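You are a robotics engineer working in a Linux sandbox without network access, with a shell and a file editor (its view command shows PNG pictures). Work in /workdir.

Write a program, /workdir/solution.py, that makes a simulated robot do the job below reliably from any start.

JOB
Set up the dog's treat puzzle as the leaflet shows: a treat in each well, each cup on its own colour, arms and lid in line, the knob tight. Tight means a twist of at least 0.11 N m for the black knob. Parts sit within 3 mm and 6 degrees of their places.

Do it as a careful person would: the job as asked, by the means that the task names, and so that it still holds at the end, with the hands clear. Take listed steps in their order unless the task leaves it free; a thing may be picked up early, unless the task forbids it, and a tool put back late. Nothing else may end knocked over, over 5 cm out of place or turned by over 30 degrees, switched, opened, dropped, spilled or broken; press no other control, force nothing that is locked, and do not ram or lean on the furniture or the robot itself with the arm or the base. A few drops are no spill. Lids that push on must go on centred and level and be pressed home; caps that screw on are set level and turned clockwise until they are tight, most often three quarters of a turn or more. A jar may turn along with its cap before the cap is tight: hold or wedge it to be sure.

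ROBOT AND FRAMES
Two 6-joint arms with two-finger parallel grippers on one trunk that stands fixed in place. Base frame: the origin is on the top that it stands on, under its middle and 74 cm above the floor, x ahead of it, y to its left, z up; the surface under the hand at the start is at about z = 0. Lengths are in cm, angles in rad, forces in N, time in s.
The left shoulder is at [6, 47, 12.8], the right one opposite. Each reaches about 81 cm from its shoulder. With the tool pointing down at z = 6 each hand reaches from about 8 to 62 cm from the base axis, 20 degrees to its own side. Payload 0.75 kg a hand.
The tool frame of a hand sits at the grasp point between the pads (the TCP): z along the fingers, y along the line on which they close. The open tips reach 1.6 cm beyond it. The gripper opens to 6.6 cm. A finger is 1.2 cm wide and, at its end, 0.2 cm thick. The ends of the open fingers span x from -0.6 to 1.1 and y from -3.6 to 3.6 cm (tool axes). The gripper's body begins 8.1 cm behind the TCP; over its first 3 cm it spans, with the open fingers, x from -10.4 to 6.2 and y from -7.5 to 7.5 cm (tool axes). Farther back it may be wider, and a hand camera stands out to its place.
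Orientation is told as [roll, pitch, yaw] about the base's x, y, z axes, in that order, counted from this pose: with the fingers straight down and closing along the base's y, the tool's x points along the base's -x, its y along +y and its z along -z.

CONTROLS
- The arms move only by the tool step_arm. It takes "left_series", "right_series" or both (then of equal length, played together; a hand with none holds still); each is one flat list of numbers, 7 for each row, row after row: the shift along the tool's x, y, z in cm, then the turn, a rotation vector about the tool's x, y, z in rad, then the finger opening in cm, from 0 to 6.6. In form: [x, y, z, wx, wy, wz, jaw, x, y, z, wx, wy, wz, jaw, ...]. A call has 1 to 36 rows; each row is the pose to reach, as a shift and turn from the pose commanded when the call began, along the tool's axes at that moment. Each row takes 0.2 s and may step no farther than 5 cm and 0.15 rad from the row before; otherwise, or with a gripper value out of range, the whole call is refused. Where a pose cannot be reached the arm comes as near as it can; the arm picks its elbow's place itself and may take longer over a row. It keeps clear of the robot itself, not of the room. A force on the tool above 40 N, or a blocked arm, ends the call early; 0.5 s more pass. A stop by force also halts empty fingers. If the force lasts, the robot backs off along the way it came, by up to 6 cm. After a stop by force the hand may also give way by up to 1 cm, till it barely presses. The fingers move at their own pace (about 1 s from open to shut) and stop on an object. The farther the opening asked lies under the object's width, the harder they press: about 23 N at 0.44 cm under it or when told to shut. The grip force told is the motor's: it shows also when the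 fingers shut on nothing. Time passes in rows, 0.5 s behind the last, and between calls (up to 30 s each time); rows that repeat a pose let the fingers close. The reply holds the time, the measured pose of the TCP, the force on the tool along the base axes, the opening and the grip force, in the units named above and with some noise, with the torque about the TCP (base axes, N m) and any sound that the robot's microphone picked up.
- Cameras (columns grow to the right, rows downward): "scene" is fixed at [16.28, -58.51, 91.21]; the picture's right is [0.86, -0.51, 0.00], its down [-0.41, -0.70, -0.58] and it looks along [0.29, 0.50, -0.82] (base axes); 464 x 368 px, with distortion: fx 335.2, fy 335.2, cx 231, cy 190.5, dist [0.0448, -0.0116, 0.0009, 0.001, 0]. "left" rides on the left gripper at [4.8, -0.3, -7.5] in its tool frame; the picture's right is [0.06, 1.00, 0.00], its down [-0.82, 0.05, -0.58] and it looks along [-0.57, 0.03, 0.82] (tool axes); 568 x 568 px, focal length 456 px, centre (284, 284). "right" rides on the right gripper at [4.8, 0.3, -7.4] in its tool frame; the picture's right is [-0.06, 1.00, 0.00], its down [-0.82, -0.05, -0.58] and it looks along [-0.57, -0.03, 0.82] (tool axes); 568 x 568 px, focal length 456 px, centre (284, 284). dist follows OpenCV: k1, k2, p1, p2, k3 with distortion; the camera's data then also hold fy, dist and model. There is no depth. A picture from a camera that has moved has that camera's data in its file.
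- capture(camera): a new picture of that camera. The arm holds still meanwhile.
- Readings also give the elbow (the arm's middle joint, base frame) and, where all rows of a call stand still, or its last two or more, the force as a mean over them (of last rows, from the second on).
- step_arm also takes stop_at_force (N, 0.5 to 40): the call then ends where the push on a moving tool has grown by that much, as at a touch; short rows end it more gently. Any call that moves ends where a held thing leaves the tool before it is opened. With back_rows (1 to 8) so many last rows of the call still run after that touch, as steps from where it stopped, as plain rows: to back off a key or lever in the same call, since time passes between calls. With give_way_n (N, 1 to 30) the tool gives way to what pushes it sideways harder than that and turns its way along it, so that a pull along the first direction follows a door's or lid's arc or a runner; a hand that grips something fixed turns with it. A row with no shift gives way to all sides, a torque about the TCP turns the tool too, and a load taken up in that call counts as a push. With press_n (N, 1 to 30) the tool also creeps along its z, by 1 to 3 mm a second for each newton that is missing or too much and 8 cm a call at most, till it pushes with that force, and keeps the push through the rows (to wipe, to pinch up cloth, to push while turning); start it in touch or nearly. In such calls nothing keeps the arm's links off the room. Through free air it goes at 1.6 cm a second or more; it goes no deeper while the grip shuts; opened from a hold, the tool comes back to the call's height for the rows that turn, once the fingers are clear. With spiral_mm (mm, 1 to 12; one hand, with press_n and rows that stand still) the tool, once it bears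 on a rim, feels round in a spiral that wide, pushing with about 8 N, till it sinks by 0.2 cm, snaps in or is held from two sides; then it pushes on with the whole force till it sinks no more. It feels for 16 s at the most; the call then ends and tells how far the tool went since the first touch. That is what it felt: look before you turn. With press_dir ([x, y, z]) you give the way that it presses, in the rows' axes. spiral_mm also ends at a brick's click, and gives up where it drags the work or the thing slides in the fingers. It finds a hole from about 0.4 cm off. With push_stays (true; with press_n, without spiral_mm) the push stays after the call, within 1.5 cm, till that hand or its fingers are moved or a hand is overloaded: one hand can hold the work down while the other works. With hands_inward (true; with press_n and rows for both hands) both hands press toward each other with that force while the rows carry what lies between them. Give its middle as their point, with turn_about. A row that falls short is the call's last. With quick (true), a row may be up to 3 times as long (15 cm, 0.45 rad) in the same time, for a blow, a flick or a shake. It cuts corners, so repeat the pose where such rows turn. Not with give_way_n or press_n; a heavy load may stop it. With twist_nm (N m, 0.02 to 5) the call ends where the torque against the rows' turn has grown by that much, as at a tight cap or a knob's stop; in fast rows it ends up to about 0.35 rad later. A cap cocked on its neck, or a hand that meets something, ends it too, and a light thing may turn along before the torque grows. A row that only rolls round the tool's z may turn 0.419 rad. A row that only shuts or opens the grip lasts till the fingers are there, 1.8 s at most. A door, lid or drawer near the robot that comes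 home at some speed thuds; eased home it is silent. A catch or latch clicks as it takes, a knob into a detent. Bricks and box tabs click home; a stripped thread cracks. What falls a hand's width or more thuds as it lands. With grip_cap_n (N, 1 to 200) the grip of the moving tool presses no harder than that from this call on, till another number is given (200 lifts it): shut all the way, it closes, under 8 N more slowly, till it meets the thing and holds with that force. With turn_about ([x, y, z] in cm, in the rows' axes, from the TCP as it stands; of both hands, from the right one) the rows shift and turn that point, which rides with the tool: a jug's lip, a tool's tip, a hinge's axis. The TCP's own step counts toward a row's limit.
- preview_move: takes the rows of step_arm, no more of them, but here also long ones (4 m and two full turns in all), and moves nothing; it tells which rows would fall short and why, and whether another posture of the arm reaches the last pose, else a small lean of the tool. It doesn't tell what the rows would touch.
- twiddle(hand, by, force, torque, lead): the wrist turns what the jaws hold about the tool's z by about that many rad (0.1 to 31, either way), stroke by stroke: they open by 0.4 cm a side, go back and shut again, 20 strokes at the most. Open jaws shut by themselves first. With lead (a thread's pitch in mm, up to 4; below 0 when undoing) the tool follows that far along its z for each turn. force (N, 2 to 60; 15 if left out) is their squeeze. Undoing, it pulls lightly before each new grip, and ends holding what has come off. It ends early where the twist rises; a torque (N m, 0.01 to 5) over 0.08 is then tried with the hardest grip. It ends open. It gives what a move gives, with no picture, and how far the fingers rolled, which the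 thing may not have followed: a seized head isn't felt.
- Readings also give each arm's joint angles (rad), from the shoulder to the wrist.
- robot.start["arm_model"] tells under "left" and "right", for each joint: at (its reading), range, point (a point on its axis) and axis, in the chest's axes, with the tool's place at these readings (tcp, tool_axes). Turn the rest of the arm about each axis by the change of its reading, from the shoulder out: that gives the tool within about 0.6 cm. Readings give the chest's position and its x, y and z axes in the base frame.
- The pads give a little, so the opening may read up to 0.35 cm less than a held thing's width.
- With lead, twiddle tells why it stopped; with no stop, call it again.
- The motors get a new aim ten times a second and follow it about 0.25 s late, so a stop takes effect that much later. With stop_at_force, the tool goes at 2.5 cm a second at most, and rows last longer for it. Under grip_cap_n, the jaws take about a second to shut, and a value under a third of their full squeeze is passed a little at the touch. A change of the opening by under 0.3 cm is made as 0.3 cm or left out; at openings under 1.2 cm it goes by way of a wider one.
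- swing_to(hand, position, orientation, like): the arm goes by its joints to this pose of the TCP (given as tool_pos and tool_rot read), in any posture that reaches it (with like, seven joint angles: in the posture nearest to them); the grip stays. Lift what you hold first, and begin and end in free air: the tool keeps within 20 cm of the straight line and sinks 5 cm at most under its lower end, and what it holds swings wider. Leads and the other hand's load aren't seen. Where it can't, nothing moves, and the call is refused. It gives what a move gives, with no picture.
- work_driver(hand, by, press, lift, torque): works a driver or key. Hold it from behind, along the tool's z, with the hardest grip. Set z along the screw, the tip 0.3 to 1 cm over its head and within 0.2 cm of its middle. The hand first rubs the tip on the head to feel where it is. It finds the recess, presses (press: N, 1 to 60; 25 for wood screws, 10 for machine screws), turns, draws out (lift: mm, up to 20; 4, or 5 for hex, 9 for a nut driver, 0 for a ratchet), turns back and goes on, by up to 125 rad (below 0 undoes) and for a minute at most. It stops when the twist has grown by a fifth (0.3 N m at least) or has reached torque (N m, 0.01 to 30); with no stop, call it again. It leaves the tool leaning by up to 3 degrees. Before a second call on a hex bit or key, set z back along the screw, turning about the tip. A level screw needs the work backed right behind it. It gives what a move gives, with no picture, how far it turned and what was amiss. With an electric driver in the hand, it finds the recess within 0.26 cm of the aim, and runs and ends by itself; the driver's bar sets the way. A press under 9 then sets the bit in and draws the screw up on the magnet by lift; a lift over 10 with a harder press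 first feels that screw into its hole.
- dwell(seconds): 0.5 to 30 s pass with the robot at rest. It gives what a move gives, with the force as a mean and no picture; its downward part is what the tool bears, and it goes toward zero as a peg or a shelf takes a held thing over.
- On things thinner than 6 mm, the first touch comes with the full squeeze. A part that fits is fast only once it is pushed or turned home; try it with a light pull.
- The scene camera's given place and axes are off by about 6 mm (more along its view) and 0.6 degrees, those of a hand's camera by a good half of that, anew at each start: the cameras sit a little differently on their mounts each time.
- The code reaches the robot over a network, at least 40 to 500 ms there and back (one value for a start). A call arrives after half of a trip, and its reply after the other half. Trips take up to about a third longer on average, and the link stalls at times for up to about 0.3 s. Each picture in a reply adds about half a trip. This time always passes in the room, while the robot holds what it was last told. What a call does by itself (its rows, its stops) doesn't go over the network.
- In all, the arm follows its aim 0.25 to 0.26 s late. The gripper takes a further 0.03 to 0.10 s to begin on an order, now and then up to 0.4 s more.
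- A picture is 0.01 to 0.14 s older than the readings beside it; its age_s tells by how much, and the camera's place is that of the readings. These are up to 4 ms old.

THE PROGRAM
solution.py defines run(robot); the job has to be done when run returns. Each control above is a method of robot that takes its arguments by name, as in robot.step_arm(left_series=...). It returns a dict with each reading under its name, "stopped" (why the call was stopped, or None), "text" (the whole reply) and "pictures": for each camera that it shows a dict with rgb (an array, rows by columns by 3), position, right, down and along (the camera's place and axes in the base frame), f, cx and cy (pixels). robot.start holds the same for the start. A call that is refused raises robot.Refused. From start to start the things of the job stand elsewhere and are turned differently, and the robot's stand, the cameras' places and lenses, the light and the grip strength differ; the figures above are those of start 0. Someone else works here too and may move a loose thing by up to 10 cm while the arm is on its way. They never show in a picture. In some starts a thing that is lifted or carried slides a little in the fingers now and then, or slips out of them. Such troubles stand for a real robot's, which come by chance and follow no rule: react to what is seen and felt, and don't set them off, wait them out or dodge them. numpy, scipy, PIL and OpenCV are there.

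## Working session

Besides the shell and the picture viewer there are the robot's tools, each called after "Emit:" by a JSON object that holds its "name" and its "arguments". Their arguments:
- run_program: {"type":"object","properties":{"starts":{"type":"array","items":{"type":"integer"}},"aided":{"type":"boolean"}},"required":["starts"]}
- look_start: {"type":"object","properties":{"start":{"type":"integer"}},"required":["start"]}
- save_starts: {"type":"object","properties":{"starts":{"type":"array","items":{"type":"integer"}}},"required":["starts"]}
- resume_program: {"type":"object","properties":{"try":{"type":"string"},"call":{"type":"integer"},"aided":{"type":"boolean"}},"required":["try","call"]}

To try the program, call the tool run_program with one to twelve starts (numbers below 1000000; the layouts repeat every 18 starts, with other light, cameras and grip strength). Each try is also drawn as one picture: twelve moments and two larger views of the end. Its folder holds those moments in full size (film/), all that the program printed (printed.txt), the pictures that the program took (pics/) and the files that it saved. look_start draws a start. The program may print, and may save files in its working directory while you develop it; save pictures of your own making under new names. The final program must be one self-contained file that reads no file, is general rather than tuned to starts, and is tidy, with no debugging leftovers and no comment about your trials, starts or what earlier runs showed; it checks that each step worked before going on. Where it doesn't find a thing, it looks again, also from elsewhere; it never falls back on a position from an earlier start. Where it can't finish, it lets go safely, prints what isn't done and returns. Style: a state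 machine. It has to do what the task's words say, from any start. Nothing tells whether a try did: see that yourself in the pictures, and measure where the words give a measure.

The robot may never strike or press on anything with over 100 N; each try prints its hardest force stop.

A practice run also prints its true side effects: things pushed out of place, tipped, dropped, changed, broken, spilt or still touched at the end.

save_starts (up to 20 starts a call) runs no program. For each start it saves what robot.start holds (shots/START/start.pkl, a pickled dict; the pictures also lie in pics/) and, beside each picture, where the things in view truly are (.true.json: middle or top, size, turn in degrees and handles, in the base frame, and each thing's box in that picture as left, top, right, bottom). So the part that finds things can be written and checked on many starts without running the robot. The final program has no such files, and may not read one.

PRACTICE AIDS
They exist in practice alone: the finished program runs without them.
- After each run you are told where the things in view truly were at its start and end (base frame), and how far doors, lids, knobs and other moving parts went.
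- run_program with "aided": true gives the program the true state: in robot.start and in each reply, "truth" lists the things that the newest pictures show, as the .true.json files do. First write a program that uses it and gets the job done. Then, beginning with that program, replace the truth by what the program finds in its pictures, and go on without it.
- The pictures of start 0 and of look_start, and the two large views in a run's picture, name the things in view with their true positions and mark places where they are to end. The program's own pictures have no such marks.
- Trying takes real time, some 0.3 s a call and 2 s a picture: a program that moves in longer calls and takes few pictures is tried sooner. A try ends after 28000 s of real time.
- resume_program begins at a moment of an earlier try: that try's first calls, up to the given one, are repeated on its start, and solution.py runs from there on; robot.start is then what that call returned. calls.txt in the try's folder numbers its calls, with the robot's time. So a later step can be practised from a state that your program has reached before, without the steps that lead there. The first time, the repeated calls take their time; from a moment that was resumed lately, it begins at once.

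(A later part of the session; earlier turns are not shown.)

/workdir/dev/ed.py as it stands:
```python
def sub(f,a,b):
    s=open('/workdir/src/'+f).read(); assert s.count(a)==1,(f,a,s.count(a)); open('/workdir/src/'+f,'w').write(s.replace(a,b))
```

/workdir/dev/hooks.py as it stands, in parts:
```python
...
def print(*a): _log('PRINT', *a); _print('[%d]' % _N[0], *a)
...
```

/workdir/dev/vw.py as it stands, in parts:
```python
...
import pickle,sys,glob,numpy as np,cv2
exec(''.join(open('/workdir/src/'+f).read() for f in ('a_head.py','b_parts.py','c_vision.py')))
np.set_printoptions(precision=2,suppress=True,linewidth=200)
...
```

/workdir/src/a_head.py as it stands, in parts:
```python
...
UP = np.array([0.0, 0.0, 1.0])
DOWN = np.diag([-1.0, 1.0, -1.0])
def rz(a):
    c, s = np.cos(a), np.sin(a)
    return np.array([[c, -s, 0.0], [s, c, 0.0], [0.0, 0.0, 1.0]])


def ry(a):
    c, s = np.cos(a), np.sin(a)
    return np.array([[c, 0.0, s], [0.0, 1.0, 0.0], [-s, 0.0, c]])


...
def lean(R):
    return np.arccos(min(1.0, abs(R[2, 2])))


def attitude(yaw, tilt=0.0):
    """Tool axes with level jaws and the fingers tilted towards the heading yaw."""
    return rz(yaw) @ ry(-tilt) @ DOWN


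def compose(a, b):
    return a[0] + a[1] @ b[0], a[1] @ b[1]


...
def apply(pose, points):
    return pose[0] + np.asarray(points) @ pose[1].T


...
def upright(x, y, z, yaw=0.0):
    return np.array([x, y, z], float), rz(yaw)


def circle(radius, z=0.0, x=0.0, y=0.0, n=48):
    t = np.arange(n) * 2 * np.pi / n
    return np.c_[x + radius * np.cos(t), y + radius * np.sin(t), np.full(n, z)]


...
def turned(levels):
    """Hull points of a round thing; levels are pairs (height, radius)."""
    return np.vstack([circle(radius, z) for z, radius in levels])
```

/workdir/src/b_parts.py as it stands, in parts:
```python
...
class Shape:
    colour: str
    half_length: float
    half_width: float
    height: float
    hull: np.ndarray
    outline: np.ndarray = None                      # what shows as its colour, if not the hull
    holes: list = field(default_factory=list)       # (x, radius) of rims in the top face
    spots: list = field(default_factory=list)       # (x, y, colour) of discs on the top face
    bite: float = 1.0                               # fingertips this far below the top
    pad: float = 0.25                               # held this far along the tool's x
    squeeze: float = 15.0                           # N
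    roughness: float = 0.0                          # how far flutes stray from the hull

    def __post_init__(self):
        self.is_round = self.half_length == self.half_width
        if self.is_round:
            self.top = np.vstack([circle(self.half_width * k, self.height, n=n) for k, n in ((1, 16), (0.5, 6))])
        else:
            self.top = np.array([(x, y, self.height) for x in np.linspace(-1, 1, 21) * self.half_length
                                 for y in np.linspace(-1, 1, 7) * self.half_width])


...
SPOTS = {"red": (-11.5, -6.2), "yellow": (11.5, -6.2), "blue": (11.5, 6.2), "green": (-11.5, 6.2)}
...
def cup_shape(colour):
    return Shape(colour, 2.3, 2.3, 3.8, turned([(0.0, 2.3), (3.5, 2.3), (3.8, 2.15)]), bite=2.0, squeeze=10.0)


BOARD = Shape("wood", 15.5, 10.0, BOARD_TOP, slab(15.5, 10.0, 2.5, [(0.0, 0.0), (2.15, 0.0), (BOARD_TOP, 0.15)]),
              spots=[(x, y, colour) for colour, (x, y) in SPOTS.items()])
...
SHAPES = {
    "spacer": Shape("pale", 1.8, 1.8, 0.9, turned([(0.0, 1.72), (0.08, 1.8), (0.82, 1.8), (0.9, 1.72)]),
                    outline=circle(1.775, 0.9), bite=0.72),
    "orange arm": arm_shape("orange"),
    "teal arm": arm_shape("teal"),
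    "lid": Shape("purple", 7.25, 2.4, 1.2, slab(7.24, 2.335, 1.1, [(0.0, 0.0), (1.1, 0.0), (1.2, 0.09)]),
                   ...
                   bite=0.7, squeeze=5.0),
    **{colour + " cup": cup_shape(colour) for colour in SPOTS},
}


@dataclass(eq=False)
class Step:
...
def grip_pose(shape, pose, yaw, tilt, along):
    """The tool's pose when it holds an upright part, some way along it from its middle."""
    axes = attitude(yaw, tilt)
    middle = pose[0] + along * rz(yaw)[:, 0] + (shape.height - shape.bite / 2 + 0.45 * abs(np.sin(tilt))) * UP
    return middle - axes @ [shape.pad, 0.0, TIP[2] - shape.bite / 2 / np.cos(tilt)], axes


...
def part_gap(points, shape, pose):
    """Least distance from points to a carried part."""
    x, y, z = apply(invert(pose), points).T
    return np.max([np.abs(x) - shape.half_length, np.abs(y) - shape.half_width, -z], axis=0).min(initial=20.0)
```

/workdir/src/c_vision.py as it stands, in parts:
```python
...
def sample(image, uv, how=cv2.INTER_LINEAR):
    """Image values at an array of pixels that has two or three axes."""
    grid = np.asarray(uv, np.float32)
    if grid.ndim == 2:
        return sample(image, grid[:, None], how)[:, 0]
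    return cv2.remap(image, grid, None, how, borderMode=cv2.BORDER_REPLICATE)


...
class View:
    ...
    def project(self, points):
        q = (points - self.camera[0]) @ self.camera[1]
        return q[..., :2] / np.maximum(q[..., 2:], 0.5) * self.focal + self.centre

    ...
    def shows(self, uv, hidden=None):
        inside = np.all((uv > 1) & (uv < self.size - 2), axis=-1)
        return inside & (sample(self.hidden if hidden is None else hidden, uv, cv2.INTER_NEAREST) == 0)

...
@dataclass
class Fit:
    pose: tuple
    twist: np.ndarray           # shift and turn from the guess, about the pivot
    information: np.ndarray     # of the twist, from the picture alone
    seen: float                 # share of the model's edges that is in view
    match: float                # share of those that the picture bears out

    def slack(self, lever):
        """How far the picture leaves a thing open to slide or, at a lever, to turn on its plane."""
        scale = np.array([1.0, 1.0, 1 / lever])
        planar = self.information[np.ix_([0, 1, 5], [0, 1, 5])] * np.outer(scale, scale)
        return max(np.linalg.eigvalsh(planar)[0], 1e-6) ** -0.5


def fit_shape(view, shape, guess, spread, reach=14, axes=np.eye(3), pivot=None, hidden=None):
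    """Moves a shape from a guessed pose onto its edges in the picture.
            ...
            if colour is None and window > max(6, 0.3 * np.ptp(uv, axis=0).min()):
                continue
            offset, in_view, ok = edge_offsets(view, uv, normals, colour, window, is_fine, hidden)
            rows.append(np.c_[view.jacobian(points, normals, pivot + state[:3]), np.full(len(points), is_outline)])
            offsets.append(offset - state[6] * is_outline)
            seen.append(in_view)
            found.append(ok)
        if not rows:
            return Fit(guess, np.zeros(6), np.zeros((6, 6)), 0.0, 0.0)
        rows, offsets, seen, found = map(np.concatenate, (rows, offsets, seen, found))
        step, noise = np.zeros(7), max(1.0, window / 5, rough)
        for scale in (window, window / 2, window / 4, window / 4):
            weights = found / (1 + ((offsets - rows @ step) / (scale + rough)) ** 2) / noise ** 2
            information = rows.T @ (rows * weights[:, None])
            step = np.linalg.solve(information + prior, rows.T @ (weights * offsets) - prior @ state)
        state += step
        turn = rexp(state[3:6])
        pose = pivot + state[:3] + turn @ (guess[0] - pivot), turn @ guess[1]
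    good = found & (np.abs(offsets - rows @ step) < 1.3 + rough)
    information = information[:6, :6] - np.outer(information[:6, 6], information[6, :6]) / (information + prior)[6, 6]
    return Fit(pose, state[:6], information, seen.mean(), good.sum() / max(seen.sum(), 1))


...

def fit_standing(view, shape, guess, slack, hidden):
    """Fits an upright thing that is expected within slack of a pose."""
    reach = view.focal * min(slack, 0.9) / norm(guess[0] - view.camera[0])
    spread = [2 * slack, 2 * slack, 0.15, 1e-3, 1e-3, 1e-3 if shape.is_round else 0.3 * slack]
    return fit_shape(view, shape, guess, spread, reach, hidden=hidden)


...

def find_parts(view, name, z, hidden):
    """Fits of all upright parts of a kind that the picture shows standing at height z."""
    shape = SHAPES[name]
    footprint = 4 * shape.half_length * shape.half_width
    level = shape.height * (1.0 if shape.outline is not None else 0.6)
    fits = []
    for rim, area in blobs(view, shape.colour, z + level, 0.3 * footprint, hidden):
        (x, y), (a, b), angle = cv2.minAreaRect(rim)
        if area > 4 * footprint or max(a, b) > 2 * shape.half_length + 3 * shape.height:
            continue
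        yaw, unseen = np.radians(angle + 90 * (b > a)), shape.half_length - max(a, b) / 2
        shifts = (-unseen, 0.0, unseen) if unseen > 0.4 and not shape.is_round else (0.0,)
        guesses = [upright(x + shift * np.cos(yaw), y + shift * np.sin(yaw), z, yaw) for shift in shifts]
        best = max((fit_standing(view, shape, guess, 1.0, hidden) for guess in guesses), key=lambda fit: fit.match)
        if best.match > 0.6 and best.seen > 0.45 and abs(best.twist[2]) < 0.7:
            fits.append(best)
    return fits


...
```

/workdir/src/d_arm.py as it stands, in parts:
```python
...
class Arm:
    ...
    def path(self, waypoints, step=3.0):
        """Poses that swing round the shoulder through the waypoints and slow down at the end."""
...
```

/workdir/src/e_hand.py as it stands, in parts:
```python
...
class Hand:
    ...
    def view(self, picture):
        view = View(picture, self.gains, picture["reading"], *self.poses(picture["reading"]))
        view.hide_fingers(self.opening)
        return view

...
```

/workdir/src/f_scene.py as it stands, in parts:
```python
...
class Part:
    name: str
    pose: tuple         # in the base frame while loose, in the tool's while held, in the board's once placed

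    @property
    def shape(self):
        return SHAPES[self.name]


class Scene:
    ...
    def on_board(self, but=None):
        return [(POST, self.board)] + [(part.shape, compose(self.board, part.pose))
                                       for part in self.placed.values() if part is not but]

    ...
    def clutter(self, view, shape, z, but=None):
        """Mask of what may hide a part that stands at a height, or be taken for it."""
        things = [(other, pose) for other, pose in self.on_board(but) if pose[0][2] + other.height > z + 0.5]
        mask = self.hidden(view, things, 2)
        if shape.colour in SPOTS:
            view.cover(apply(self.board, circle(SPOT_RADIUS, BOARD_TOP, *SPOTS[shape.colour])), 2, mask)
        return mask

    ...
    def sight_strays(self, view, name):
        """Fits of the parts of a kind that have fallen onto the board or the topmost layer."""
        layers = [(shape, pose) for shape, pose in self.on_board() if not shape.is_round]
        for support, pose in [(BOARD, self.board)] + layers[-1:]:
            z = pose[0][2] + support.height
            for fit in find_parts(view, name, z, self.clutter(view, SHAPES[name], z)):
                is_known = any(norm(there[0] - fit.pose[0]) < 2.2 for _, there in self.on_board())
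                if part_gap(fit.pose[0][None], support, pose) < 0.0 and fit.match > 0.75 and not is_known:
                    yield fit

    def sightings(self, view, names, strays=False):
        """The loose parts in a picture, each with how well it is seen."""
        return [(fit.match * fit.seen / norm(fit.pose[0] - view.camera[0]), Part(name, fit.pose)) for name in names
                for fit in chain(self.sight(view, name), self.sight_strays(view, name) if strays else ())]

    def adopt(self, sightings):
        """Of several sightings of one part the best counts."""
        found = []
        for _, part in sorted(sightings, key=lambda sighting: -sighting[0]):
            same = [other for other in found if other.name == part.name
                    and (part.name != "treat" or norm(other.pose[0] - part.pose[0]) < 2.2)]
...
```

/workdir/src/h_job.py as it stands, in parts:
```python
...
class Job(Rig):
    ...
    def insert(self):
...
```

```bash
cd /workdir && sed -n 90,140p dev/hooks.py; python3 dev/vw.py 024_start10 | awk '$1>=536 && $1<=570' | cut -c1-140; python3 dev/vw.py 024_start7 | awk '$1>=700 && $1<=740' | cut -c1-140; grep -n "left the tool" -B6 -A3 runs/024_start10/log.txt runs/024_start7/log.txt | cut -c1-230 | grep -v "board\|nudge"
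```

```text
def _defaults(r):
    ri = Rig.__init__; Rig.__init__ = lambda s, r: None
    try: return Job(r).__dict__
    finally: Rig.__init__ = ri
def run(robot):
    r = _Rob(robot); t0 = _tm.time()
    try:
        if _RESUME:
            best = None
            for _run, _call in _RESUME:
                D = _pk.load(open('/workdir/runs/%s/log.pkl' % _run, 'rb'))
                for n, name, f in [s for s in D['S'] if s[0] == _call][-1 if not _AT else 0:]:
                    if _AT and name != _AT: continue
                    j = _unflat(f, r, {}); d = sum(norm(h.reading[0] - robot.start[h.name + '_tool_pos']) for h in j.hands)
                    if best is None or d < best[0]: best = d, j, n, name, _run
            d, j, n, name, _run = best; _print('resumed', _run, n, name, 'd %.2f' % d)
            for k, v in _defaults(r).items(): j.__dict__.setdefault(k, v)
            _N[0] = n; _sv = Job.survey; Job.survey = lambda s: (setattr(Job, 'survey', _sv), getattr(s, name))[1]
            _x = '/workdir/dev/extra.py'
            if _EXTRA: exec(_EXTRA, globals())
            j.run()
        else: Job(r).run()
    except _Stop: _print('stop')
    except Exception: _log(_tb.format_exc()); _print(_tb.format_exc()[-1500:])
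    finally:
        open('log.txt', 'w').write('\n'.join(_L) + '\n'); _pk.dump(dict(V=_V, S=_S), open('log.pkl', 'wb'))
        _print('calls', _N[0], 'robot time', _T.get('time'), 'real %.0f' % (_tm.time() - t0))
537 right [ 33.38 -49.78   5.75] [('red cup', np.float64(1.0))]
543 right [ 33.64 -43.75  21.04] [('board', np.float64(0.0))]
545 right [ 34.48 -47.49  14.76] [('red cup', np.float64(0.31)), ('red cup', np.float64(0.47)), ('red cup', np.float64(0.0))]
548 right [ 34.44 -41.23  24.38] [('board', np.float64(0.0)), ('red cup', np.float64(0.14)), ('red cup', np.float64(0.33))]
550 right [ 37.12 -43.34  18.55] [('board', np.float64(0.0))]
553 left [27.57 57.28 27.77] [('board', np.float64(0.0))]
555 left [30.17 47.07 28.1 ] [('board', np.float64(0.0))]
557 left [27.61 36.62 27.92] [('board', np.float64(0.0))]
559 left [20.99 28.13 28.08] [('board', np.float64(1.0))]
561 left [11.38 23.69 27.9 ] [('board', np.float64(1.0))]
564 right [ 30.23 -47.05  27.87] [('board', np.float64(0.0))]
566 right [ 27.53 -36.58  28.29] [('red cup', np.float64(0.53)), ('red cup', np.float64(0.43)), ('red cup', np.float64(0.35))]
568 right [ 20.99 -28.16  27.75] [('board', np.float64(1.0))]
570 right [ 11.43 -23.58  27.94] [('board', np.float64(1.0))]
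701 left [29.99 47.01 28.19] [('board', np.float64(0.0))]
703 left [27.62 36.71 28.07] [('board', np.float64(1.0))]
705 left [20.93 28.29 27.74] [('board', np.float64(1.0))]
707 left [11.39 23.57 28.15] [('board', np.float64(1.0))]
710 right [ 30.1  -47.03  27.9 ] [('board', np.float64(0.0)), ('green cup', np.float64(1.0)), ('green cup', np.float64(0.05))]
713 right [ 46.58 -53.74   9.96] [('green cup', np.float64(0.52)), ('green cup', np.float64(0.52))]
717 right [ 47.57 -52.05  24.15] [('green cup', np.float64(0.88)), ('green cup', np.float64(0.73)), ('green cup', np.float64(0.05))]
720 right [ 46.3  -53.74   9.64] [('green cup', np.float64(0.6)), ('green cup', np.float64(0.55))]
724 right [ 47.34 -51.98  24.23] [('green cup', np.float64(0.87)), ('green cup', np.float64(0.77)), ('green cup', np.float64(0.08))]
727 right [ 46.24 -53.81   9.64] [('green cup', np.float64(0.52)), ('green cup', np.float64(0.53))]
731 right [ 47.31 -51.98  24.17] [('green cup', np.float64(0.9)), ('green cup', np.float64(0.75)), ('green cup', np.float64(0.08))]
734 right [ 46.32 -53.69   9.62] [('green cup', np.float64(0.62)), ('green cup', np.float64(0.62))]
736 right [ 48.71 -54.17   6.86] [('green cup', np.float64(0.68))]
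runs/024_start10/log.txt-182- 165   settle n=1 [ 0.05  0.04 -0.02] bias [  0. -12.  -6.   3.   5.   1.]
runs/024_start10/log.txt-183- 166   jaw (20.0,) 4.75 calls 1 tips 0.32
runs/024_start10/log.txt-184- 168   load seen 0.72 match 1.00 d [-0.02 -0.03  0.02] [ 0.3 -0.2 -0. ] at [ 0.25 -0.03  1.91] open 4.75
runs/024_start10/log.txt-185- 168 CARRY  
runs/024_start10/log.txt:186: 169    TEXT step_arm heard: thud / stopped in row 12 (left hand): the held thing left the tool; the commanded pose is now the measured one
runs/024_start10/log.txt:187: 169 PRINT the left hand was stopped: stopped in row 12 (left hand): the held thing left the tool; the commanded pose is now the measured one
runs/024_start10/log.txt-188- 169 RECOVER  
runs/024_start10/log.txt-189- 171   jaw (1.5,) 1.49 calls 1 tips 16.55
runs/024_start10/log.txt-190- 172 NEXT_STEP  
--
runs/024_start10/log.txt-691- 534   settle n=1 [ 0.04 -0.07  0.  ] bias [ -1. -10.  -1. -10.  -2.   6.]
runs/024_start10/log.txt-692- 535   jaw (10.0,) 4.52 calls 1 tips 1.57
runs/024_start10/log.txt-693- 537   load seen 0.75 match 1.00 d [-0.03 -0.   -0.02] [ 0.1 -0.1  0. ] at [ 0.11 -0.    3.24] open 4.52
runs/024_start10/log.txt-694- 537 CARRY  
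runs/024_start10/log.txt:695: 538    TEXT step_arm heard: thud / stopped in row 10 (right hand): the held thing left the tool; the commanded pose is now the measured one
runs/024_start10/log.txt:696: 538 PRINT the right hand was stopped: stopped in row 10 (right hand): the held thing left the tool; the commanded pose is now the measured one
runs/024_start10/log.txt-697- 538 RECOVER  
runs/024_start10/log.txt-698- 540   jaw (2.92,) 2.87 calls 1 tips 16.44
runs/024_start10/log.txt-699- 541 NEXT_STEP  
--
runs/024_start7/log.txt-835- 643   settle n=1 [-0.06  0.03 -0.  ] bias [-1.  1. -4. 10. -1. -6.]
runs/024_start7/log.txt-836- 644   jaw (10.0,) 4.59 calls 1 tips 1.47
runs/024_start7/log.txt-837- 646   load seen 0.75 match 0.93 d [-0.03 -0.   -0.04] [ 0. -0.  0.] at [ 0.09 -0.    3.16] open 4.59
runs/024_start7/log.txt-838- 646 CARRY  
runs/024_start7/log.txt:839: 647    TEXT step_arm stopped in row 5 (right hand): the held thing left the tool; the commanded pose is now the measured one
runs/024_start7/log.txt:840: 647 PRINT the right hand was stopped: stopped in row 5 (right hand): the held thing left the tool; the commanded pose is now the measured one
runs/024_start7/log.txt-841- 647 RECOVER  
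runs/024_start7/log.txt-842- 649   jaw (1.98,) 2.01 calls 1 tips 15.31
runs/024_start7/log.txt-843- 650 NEXT_STEP  
--
runs/024_start7/log.txt-894- 683   settle n=2 [ 0.08 -0.08  0.08] bias [ -3.  -2.  -4. -17.  -5.   8.]
runs/024_start7/log.txt-895- 684   jaw (10.0,) 4.56 calls 1 tips 1.53
runs/024_start7/log.txt-896- 686   load seen 0.73 match 1.00 d [-0.09 -0.01 -0.03] [-0. -0.  0.] at [ 0.97 -0.01  3.23] open 4.56
runs/024_start7/log.txt-897- 686 CARRY  
runs/024_start7/log.txt:898: 687    TEXT step_arm heard: thud / stopped in row 7 (right hand): the held thing left the tool; the commanded pose is now the measured one
runs/024_start7/log.txt:899: 687 PRINT the right hand was stopped: stopped in row 7 (right hand): the held thing left the tool; the commanded pose is now the measured one
runs/024_start7/log.txt-900- 687 RECOVER  
runs/024_start7/log.txt-901- 689   jaw (1.5,) 1.5 calls 1 tips 16.09
runs/024_start7/log.txt-902- 690 NEXT_STEP  
```

```bash
cd /workdir && python3 dev/vw.py 024_start10 545- 548- 566- 550- && cp dev/v.png dev/v2.png && python3 dev/vw.py 024_start7 710- 713- 717- 736- && python3 -c "
import cv2,numpy as np
cv2.imwrite('dev/v.png',np.vstack([cv2.imread('dev/v2.png'),cv2.imread('dev/v.png')]))"
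```

```text
(no output)
```

View /workdir/dev/v.png

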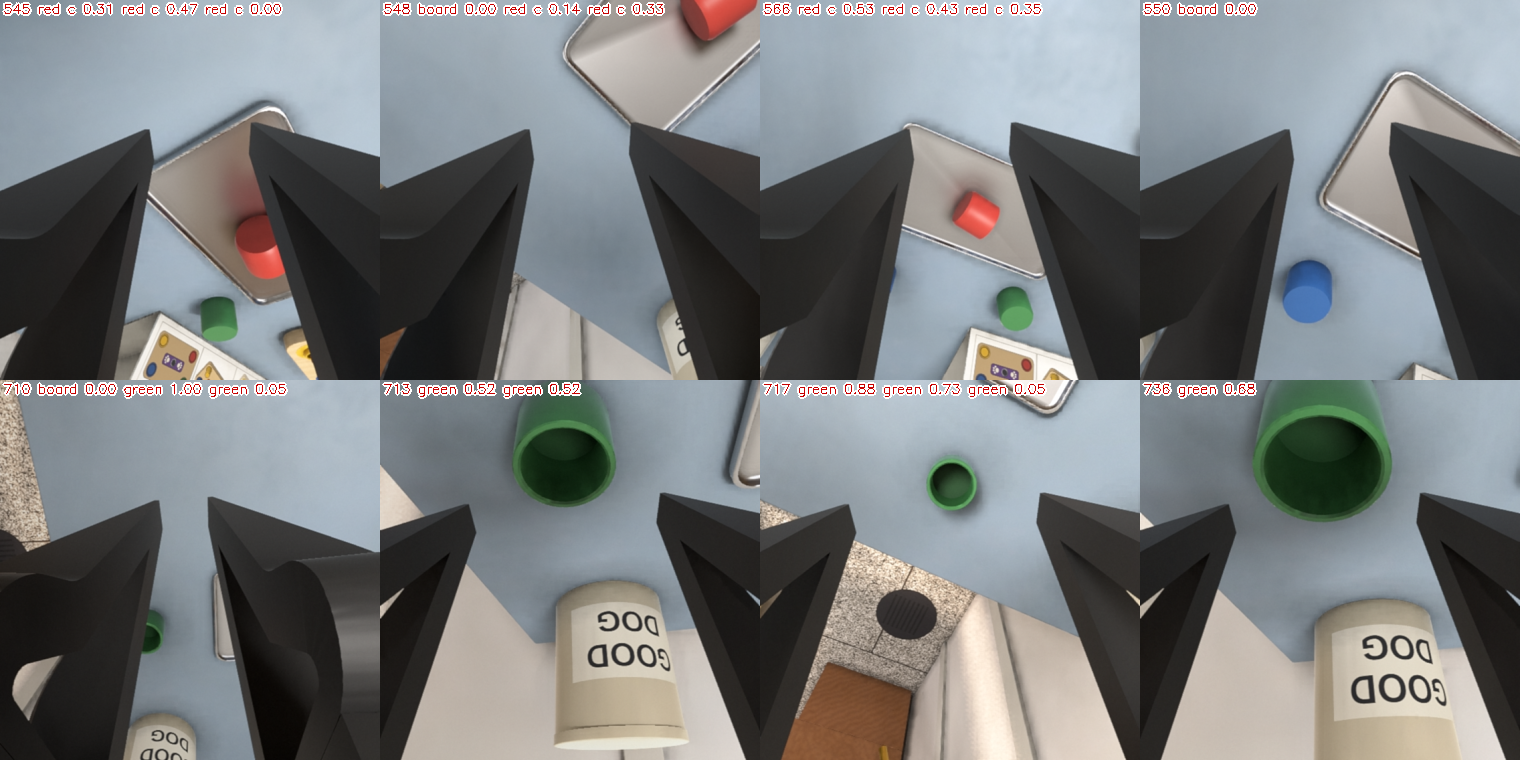

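```bash
cd /workdir && ls runs/024_start10 runs/024_start10/film | head -40; python3 -c "
import cv2,numpy as np,glob
fs=sorted(glob.glob('runs/024_start10/film/*'))
print([cv2.imread(f).shape for f in fs[:2]])
ims=[cv2.imread(f) for f in fs[1:10:3]]
cv2.imwrite('dev/v.png',np.hstack([cv2.resize(i,(560,int(560*i.shape[0]/i.shape[1]))) for i in ims]))"
```

```text
runs/024_start10:
calls.txt
film
film.png
log.pkl
log.txt
pics
printed.txt
solution.py

runs/024_start10/film:
00_0s.png
01_37s.png
02_80s.png
03_116s.png
04_170s.png
05_246s.png
06_309s.png
07_429s.png
08_588s.png
09_726s.png
10_852s.png
11_956s.png
[(400, 640, 3), (400, 640, 3)]
```

View /workdir/dev/v.png

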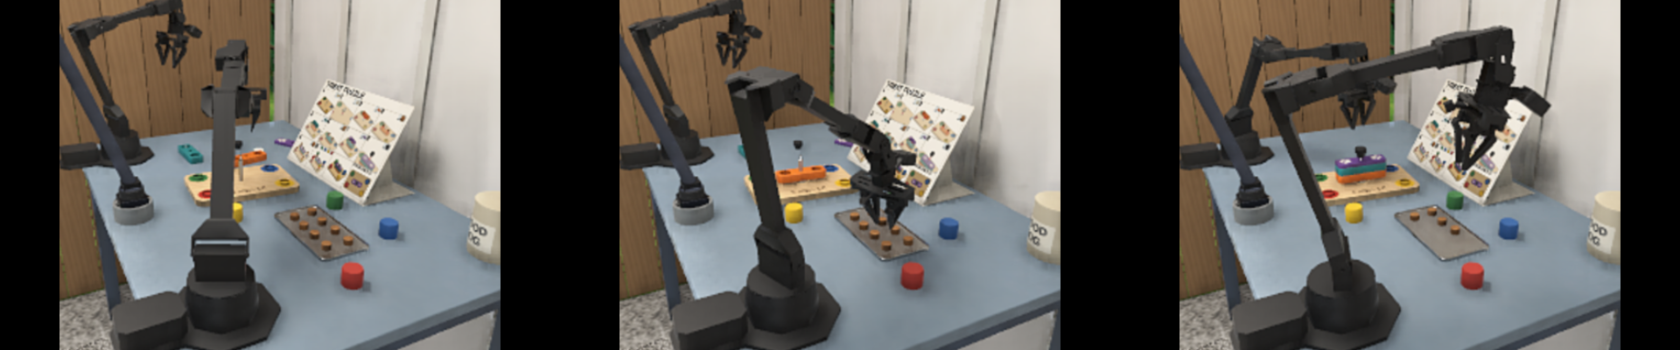

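```bash
cd /workdir && cp -r src old/src_v5 && cat > /tmp/e1.py <<'EOF'
import sys; sys.path.insert(0,'/workdir/dev')
from ed import sub
# ---- shapes
sub('b_parts.py','''    bite: float = 1.0  ''','''    ends: list = field(default_factory=list)        # (pose, is open) of a hollow part's ends, z outward
    bite: float = 1.0  ''')
sub('b_parts.py','''stray from the hull

''','''stray from the hull
    is_tipped: bool = False

''')
sub('b_parts.py','''    return Shape(colour, 2.3, 2.3, 3.8, turned([(0.0, 2.3), (3.5, 2.3), (3.8, 2.15)]), bite=2.0, squeeze=10.0)
''','''    ends = [((np.zeros(3), DOWN), True), (upright(0.0, 0.0, 3.8), False)]
    return Shape(colour, 2.3, 2.3, 3.8, turned([(0.0, 2.3), (3.5, 2.3), (3.8, 2.15)]), ends=ends, bite=2.0, squeeze=10.0)


def moved(shape, pose, **changes):
    ends = [(compose(pose, end), is_open) for end, is_open in shape.ends]
    return replace(shape, hull=apply(pose, shape.hull), ends=ends, is_tipped=True, **changes)


def on_its_side(shape):
    """A round part that lies with its top towards x."""
    radius, length = shape.half_width, shape.height
    return moved(shape, (np.array([-length / 2, 0.0, radius]), ry(np.pi / 2)),
                 half_length=length / 2, height=2 * radius, bite=radius + 0.8, pad=0.25 + 0.22 * length)


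def on_its_head(shape):
    return moved(shape, (shape.height * UP, DOWN), bite=shape.height / 2 + 0.8)
''')
sub('b_parts.py','''    **{colour + " cup": cup_shape(colour) for colour in SPOTS},
}
''','''    **{colour + " cup": cup_shape(colour) for colour in SPOTS},
}
TIPPED = {name: [on_its_side(shape)] + [on_its_head(shape)] * (name != "treat")
          for name, shape in SHAPES.items() if shape.height > shape.half_length}
''')
sub('b_parts.py','''    """The tool's pose when it holds an upright part, some way along it from its middle."""
    axes = attitude(yaw, tilt)
    middle = pose[0] + along * rz(yaw)[:, 0] + (shape.height - shape.bite / 2 + 0.45 * abs(np.sin(tilt))) * UP
''','''    """The tool's pose when it holds a part, some way along it from its middle."""
    axes, (x, y, _) = attitude(yaw, tilt), along * rz(yaw)[:, 0] @ pose[1]
    middle = apply(pose, [x, y, shape.height - shape.bite / 2]) + 0.45 * abs(np.sin(tilt)) * UP
''')
# ---- vision
sub('c_vision.py','''class Fit:
    pose: tuple
''','''class Fit:
    shape: Shape
    pose: tuple
''')
sub('c_vision.py','return Fit(guess, np','return Fit(shape, guess, np')
sub('c_vision.py','return Fit(pose, state','return Fit(shape, pose, state')
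sub('c_vision.py','''def fit_standing(view, shape, guess, slack, hidden):
    """Fits an upright thing that is expected within slack of a pose."""
    reach = view.focal * min(slack, 0.9) / norm(guess[0] - view.camera[0])
    spread = [2 * slack, 2 * slack, 0.15, 1e-3, 1e-3, 1e-3 if shape.is_round else 0.3 * slack]
    return fit_shape(view, shape, guess, spread, reach, hidden=hidden)
''','''def is_wrong_way_round(view, fit, hidden):
    """Whether a hollow part shows a dark mouth where it should be shut, or the other way round."""
    for end, is_open in fit.shape.ends:
        end = compose(fit.pose, end)
        rings = view.project(np.array([apply(end, circle(share * fit.shape.half_width)) for share in (0.92, 0.72)]))
        seen, sight = view.shows(rings, hidden).all(0), view.camera[0] - end[0]
        if seen.sum() > 12 and sight @ end[1][:, 2] > 0.3 * norm(sight):
            rim, inside = sample(view.image, rings[:, seen]).sum(-1) + 1
            return (np.median(inside / rim) < 0.78) != is_open
    return False


def fit_resting(view, shape, guess, slack, hidden, may_lean):
    """Fits a thing at rest that is expected within slack of a pose."""
    reach = view.focal * min(slack, 0.9) / norm(guess[0] - view.camera[0])
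    rise, tilt = (0.8 * slack, 0.2 * slack) if may_lean else (0.15, 1e-3)
    spread = [2 * slack, 2 * slack, rise, tilt, tilt, 1e-3 if shape.is_round else 0.3 * slack]
    fit = fit_shape(view, shape, guess, spread, reach, hidden=hidden)
    is_sound = lean(fit.pose[1]) < 0.6 and not is_wrong_way_round(view, fit, hidden)
    return fit if is_sound else replace(fit, match=0.0)
''')
sub('c_vision.py','''def find_parts(view, name, z, hidden):
    """Fits of all upright parts of a kind that the picture shows standing at height z."""''','''def find_parts(view, name, z, hidden, has_fallen=False):
    """Fits of all parts of a kind that the picture shows at height z; fallen ones may lean or be tipped."""''')
sub('c_vision.py','''        guesses = [upright(x + shift * np.cos(yaw), y + shift * np.sin(yaw), z, yaw) for shift in shifts]
        best = max((fit_standing(view, shape, guess, 1.0, hidden) for guess in guesses), key=lambda fit: fit.match)
        if best.match > 0.6 and best.seen > 0.45 and abs(best.twist[2]) < 0.7:
            fits.append(best)
''','''        guesses = [(shape, upright(x + shift * np.cos(yaw), y + shift * np.sin(yaw), z, yaw)) for shift in shifts]
        guesses += [(other, upright(x, y, z, turn)) for other in TIPPED.get(name, []) if has_fallen
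                    for turn in np.arange(1 if other.is_round else 12) * np.pi / 6]
        best, score = None, 0.6
        for may_lean, (posture, guess) in product((False, True)[:1 + has_fallen], guesses):
            doubt = 0.12 * may_lean + 0.04 * posture.is_tipped
            if score < 0.97 - doubt:
                fit = fit_resting(view, posture, guess, 1.0, hidden, may_lean)
                if fit.match - doubt > score and fit.seen > 0.45 and abs(fit.twist[2]) < (3.0 if may_lean else 0.7):
                    best, score = fit, fit.match - doubt
        fits += [best] if best else []
''')
# ---- scene
sub('f_scene.py','''once placed

    @property
    def shape(self):
        return SHAPES[self.name]
''','''once placed
    shape: Shape
''')
sub('f_scene.py','''        """Fits of the parts of a kind that have fallen onto the board or the topmost layer."""
        layers = [(shape, pose) for shape, pose in self.on_board() if not shape.is_round]
        for support, pose in [(BOARD, self.board)] + layers[-1:]:
            z = pose[0][2] + support.height
            for fit in find_parts(view, name, z, self.clutter(view, SHAPES[name], z)):
                is_known = any(norm(there[0] - fit.pose[0]) < 2.2 for _, there in self.on_board())
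                if part_gap(fit.pose[0][None], support, pose) < 0.0 and fit.match > 0.75 and not is_known:
                    yield fit

    def sightings(self, view, names, strays=False):
        """The loose parts in a picture, each with how well it is seen."""
        return [(fit.match * fit.seen / norm(fit.pose[0] - view.camera[0]), Part(name, fit.pose)) for name in names
                for fit in chain(self.sight(view, name), self.sight_strays(view, name) if strays else ())]

    def adopt(self, sightings):
        """Of several sightings of one part the best counts."""
        found = []
        for _, part in sorted(sightings, key=lambda sighting: -sighting[0]):
''','''        """Fits of the loose parts of a kind, however they may have fallen on table, board or topmost layer."""
        supports = [(BOARD, self.board)] + [(shape, pose) for shape, pose in self.on_board() if not shape.is_round][-1:]

        def ground(point):
            return max([0.2] + [pose[0][2] + shape.height for shape, pose in supports
                                if part_gap(point[None] + 20 * UP, shape, pose) < 0.0])

        for z in [0.2] + [pose[0][2] + shape.height for shape, pose in supports]:
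            for fit in find_parts(view, name, z, self.clutter(view, SHAPES[name], z), has_fallen=True):
                is_known = any(norm(there[0] - fit.pose[0]) < 2.2 for _, there in self.on_board()[1:])
                if fit.match > 0.7 and ground(fit.pose[0]) == z and not is_known:
                    yield fit

    def sightings(self, view, names, strays=False):
        """The loose parts in a picture, each with how well it is seen."""
        return [(fit.match * fit.seen / norm(fit.pose[0] - view.camera[0]), Part(name, fit.pose, fit.shape))
                for name in names for fit in (self.sight_strays if strays else self.sight)(view, name)]

    def adopt(self, sightings):
        """Of several sightings of one part the best counts."""
        found = []
        for _, part in sorted(sightings, key=lambda sighting: -sighting[0]):
''')
EOF
python3 /tmp/e1.py && grep -n "fit_standing\|Part(" src/*.py dev/*.py | cut -c1-150
```

```text
src/f_scene.py:101:        return [(fit.match * fit.seen / norm(fit.pose[0] - view.camera[0]), Part(name, fit.pose, fit.shape))
src/h_job.py:193:        return fit_standing(view, shape, pose, slack, hidden)
src/h_job.py:211:            self.scene.loose += [Part("treat", fit.pose) for fit in fits]
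dev/plan.py:14:        if m: sc.loose.append(Part(m,upright(*t['centre'][:2],.4*(m=='treat'),np.radians(t['yaw']))))
dev/plan.py:19:            if j.step.name=='treat': sc.loose.append(Part('treat',upright(42,-33,.4)))
dev/plan.py:20:            else: out.append('?'); sc.placed[j.step]=Part(j.step.name,upright(*j.step.seat)); continue
dev/sunk.py:17:            if name=='lower': j.scene.placed[j.step]=Part('treat',upright(*j.step.seat))
```

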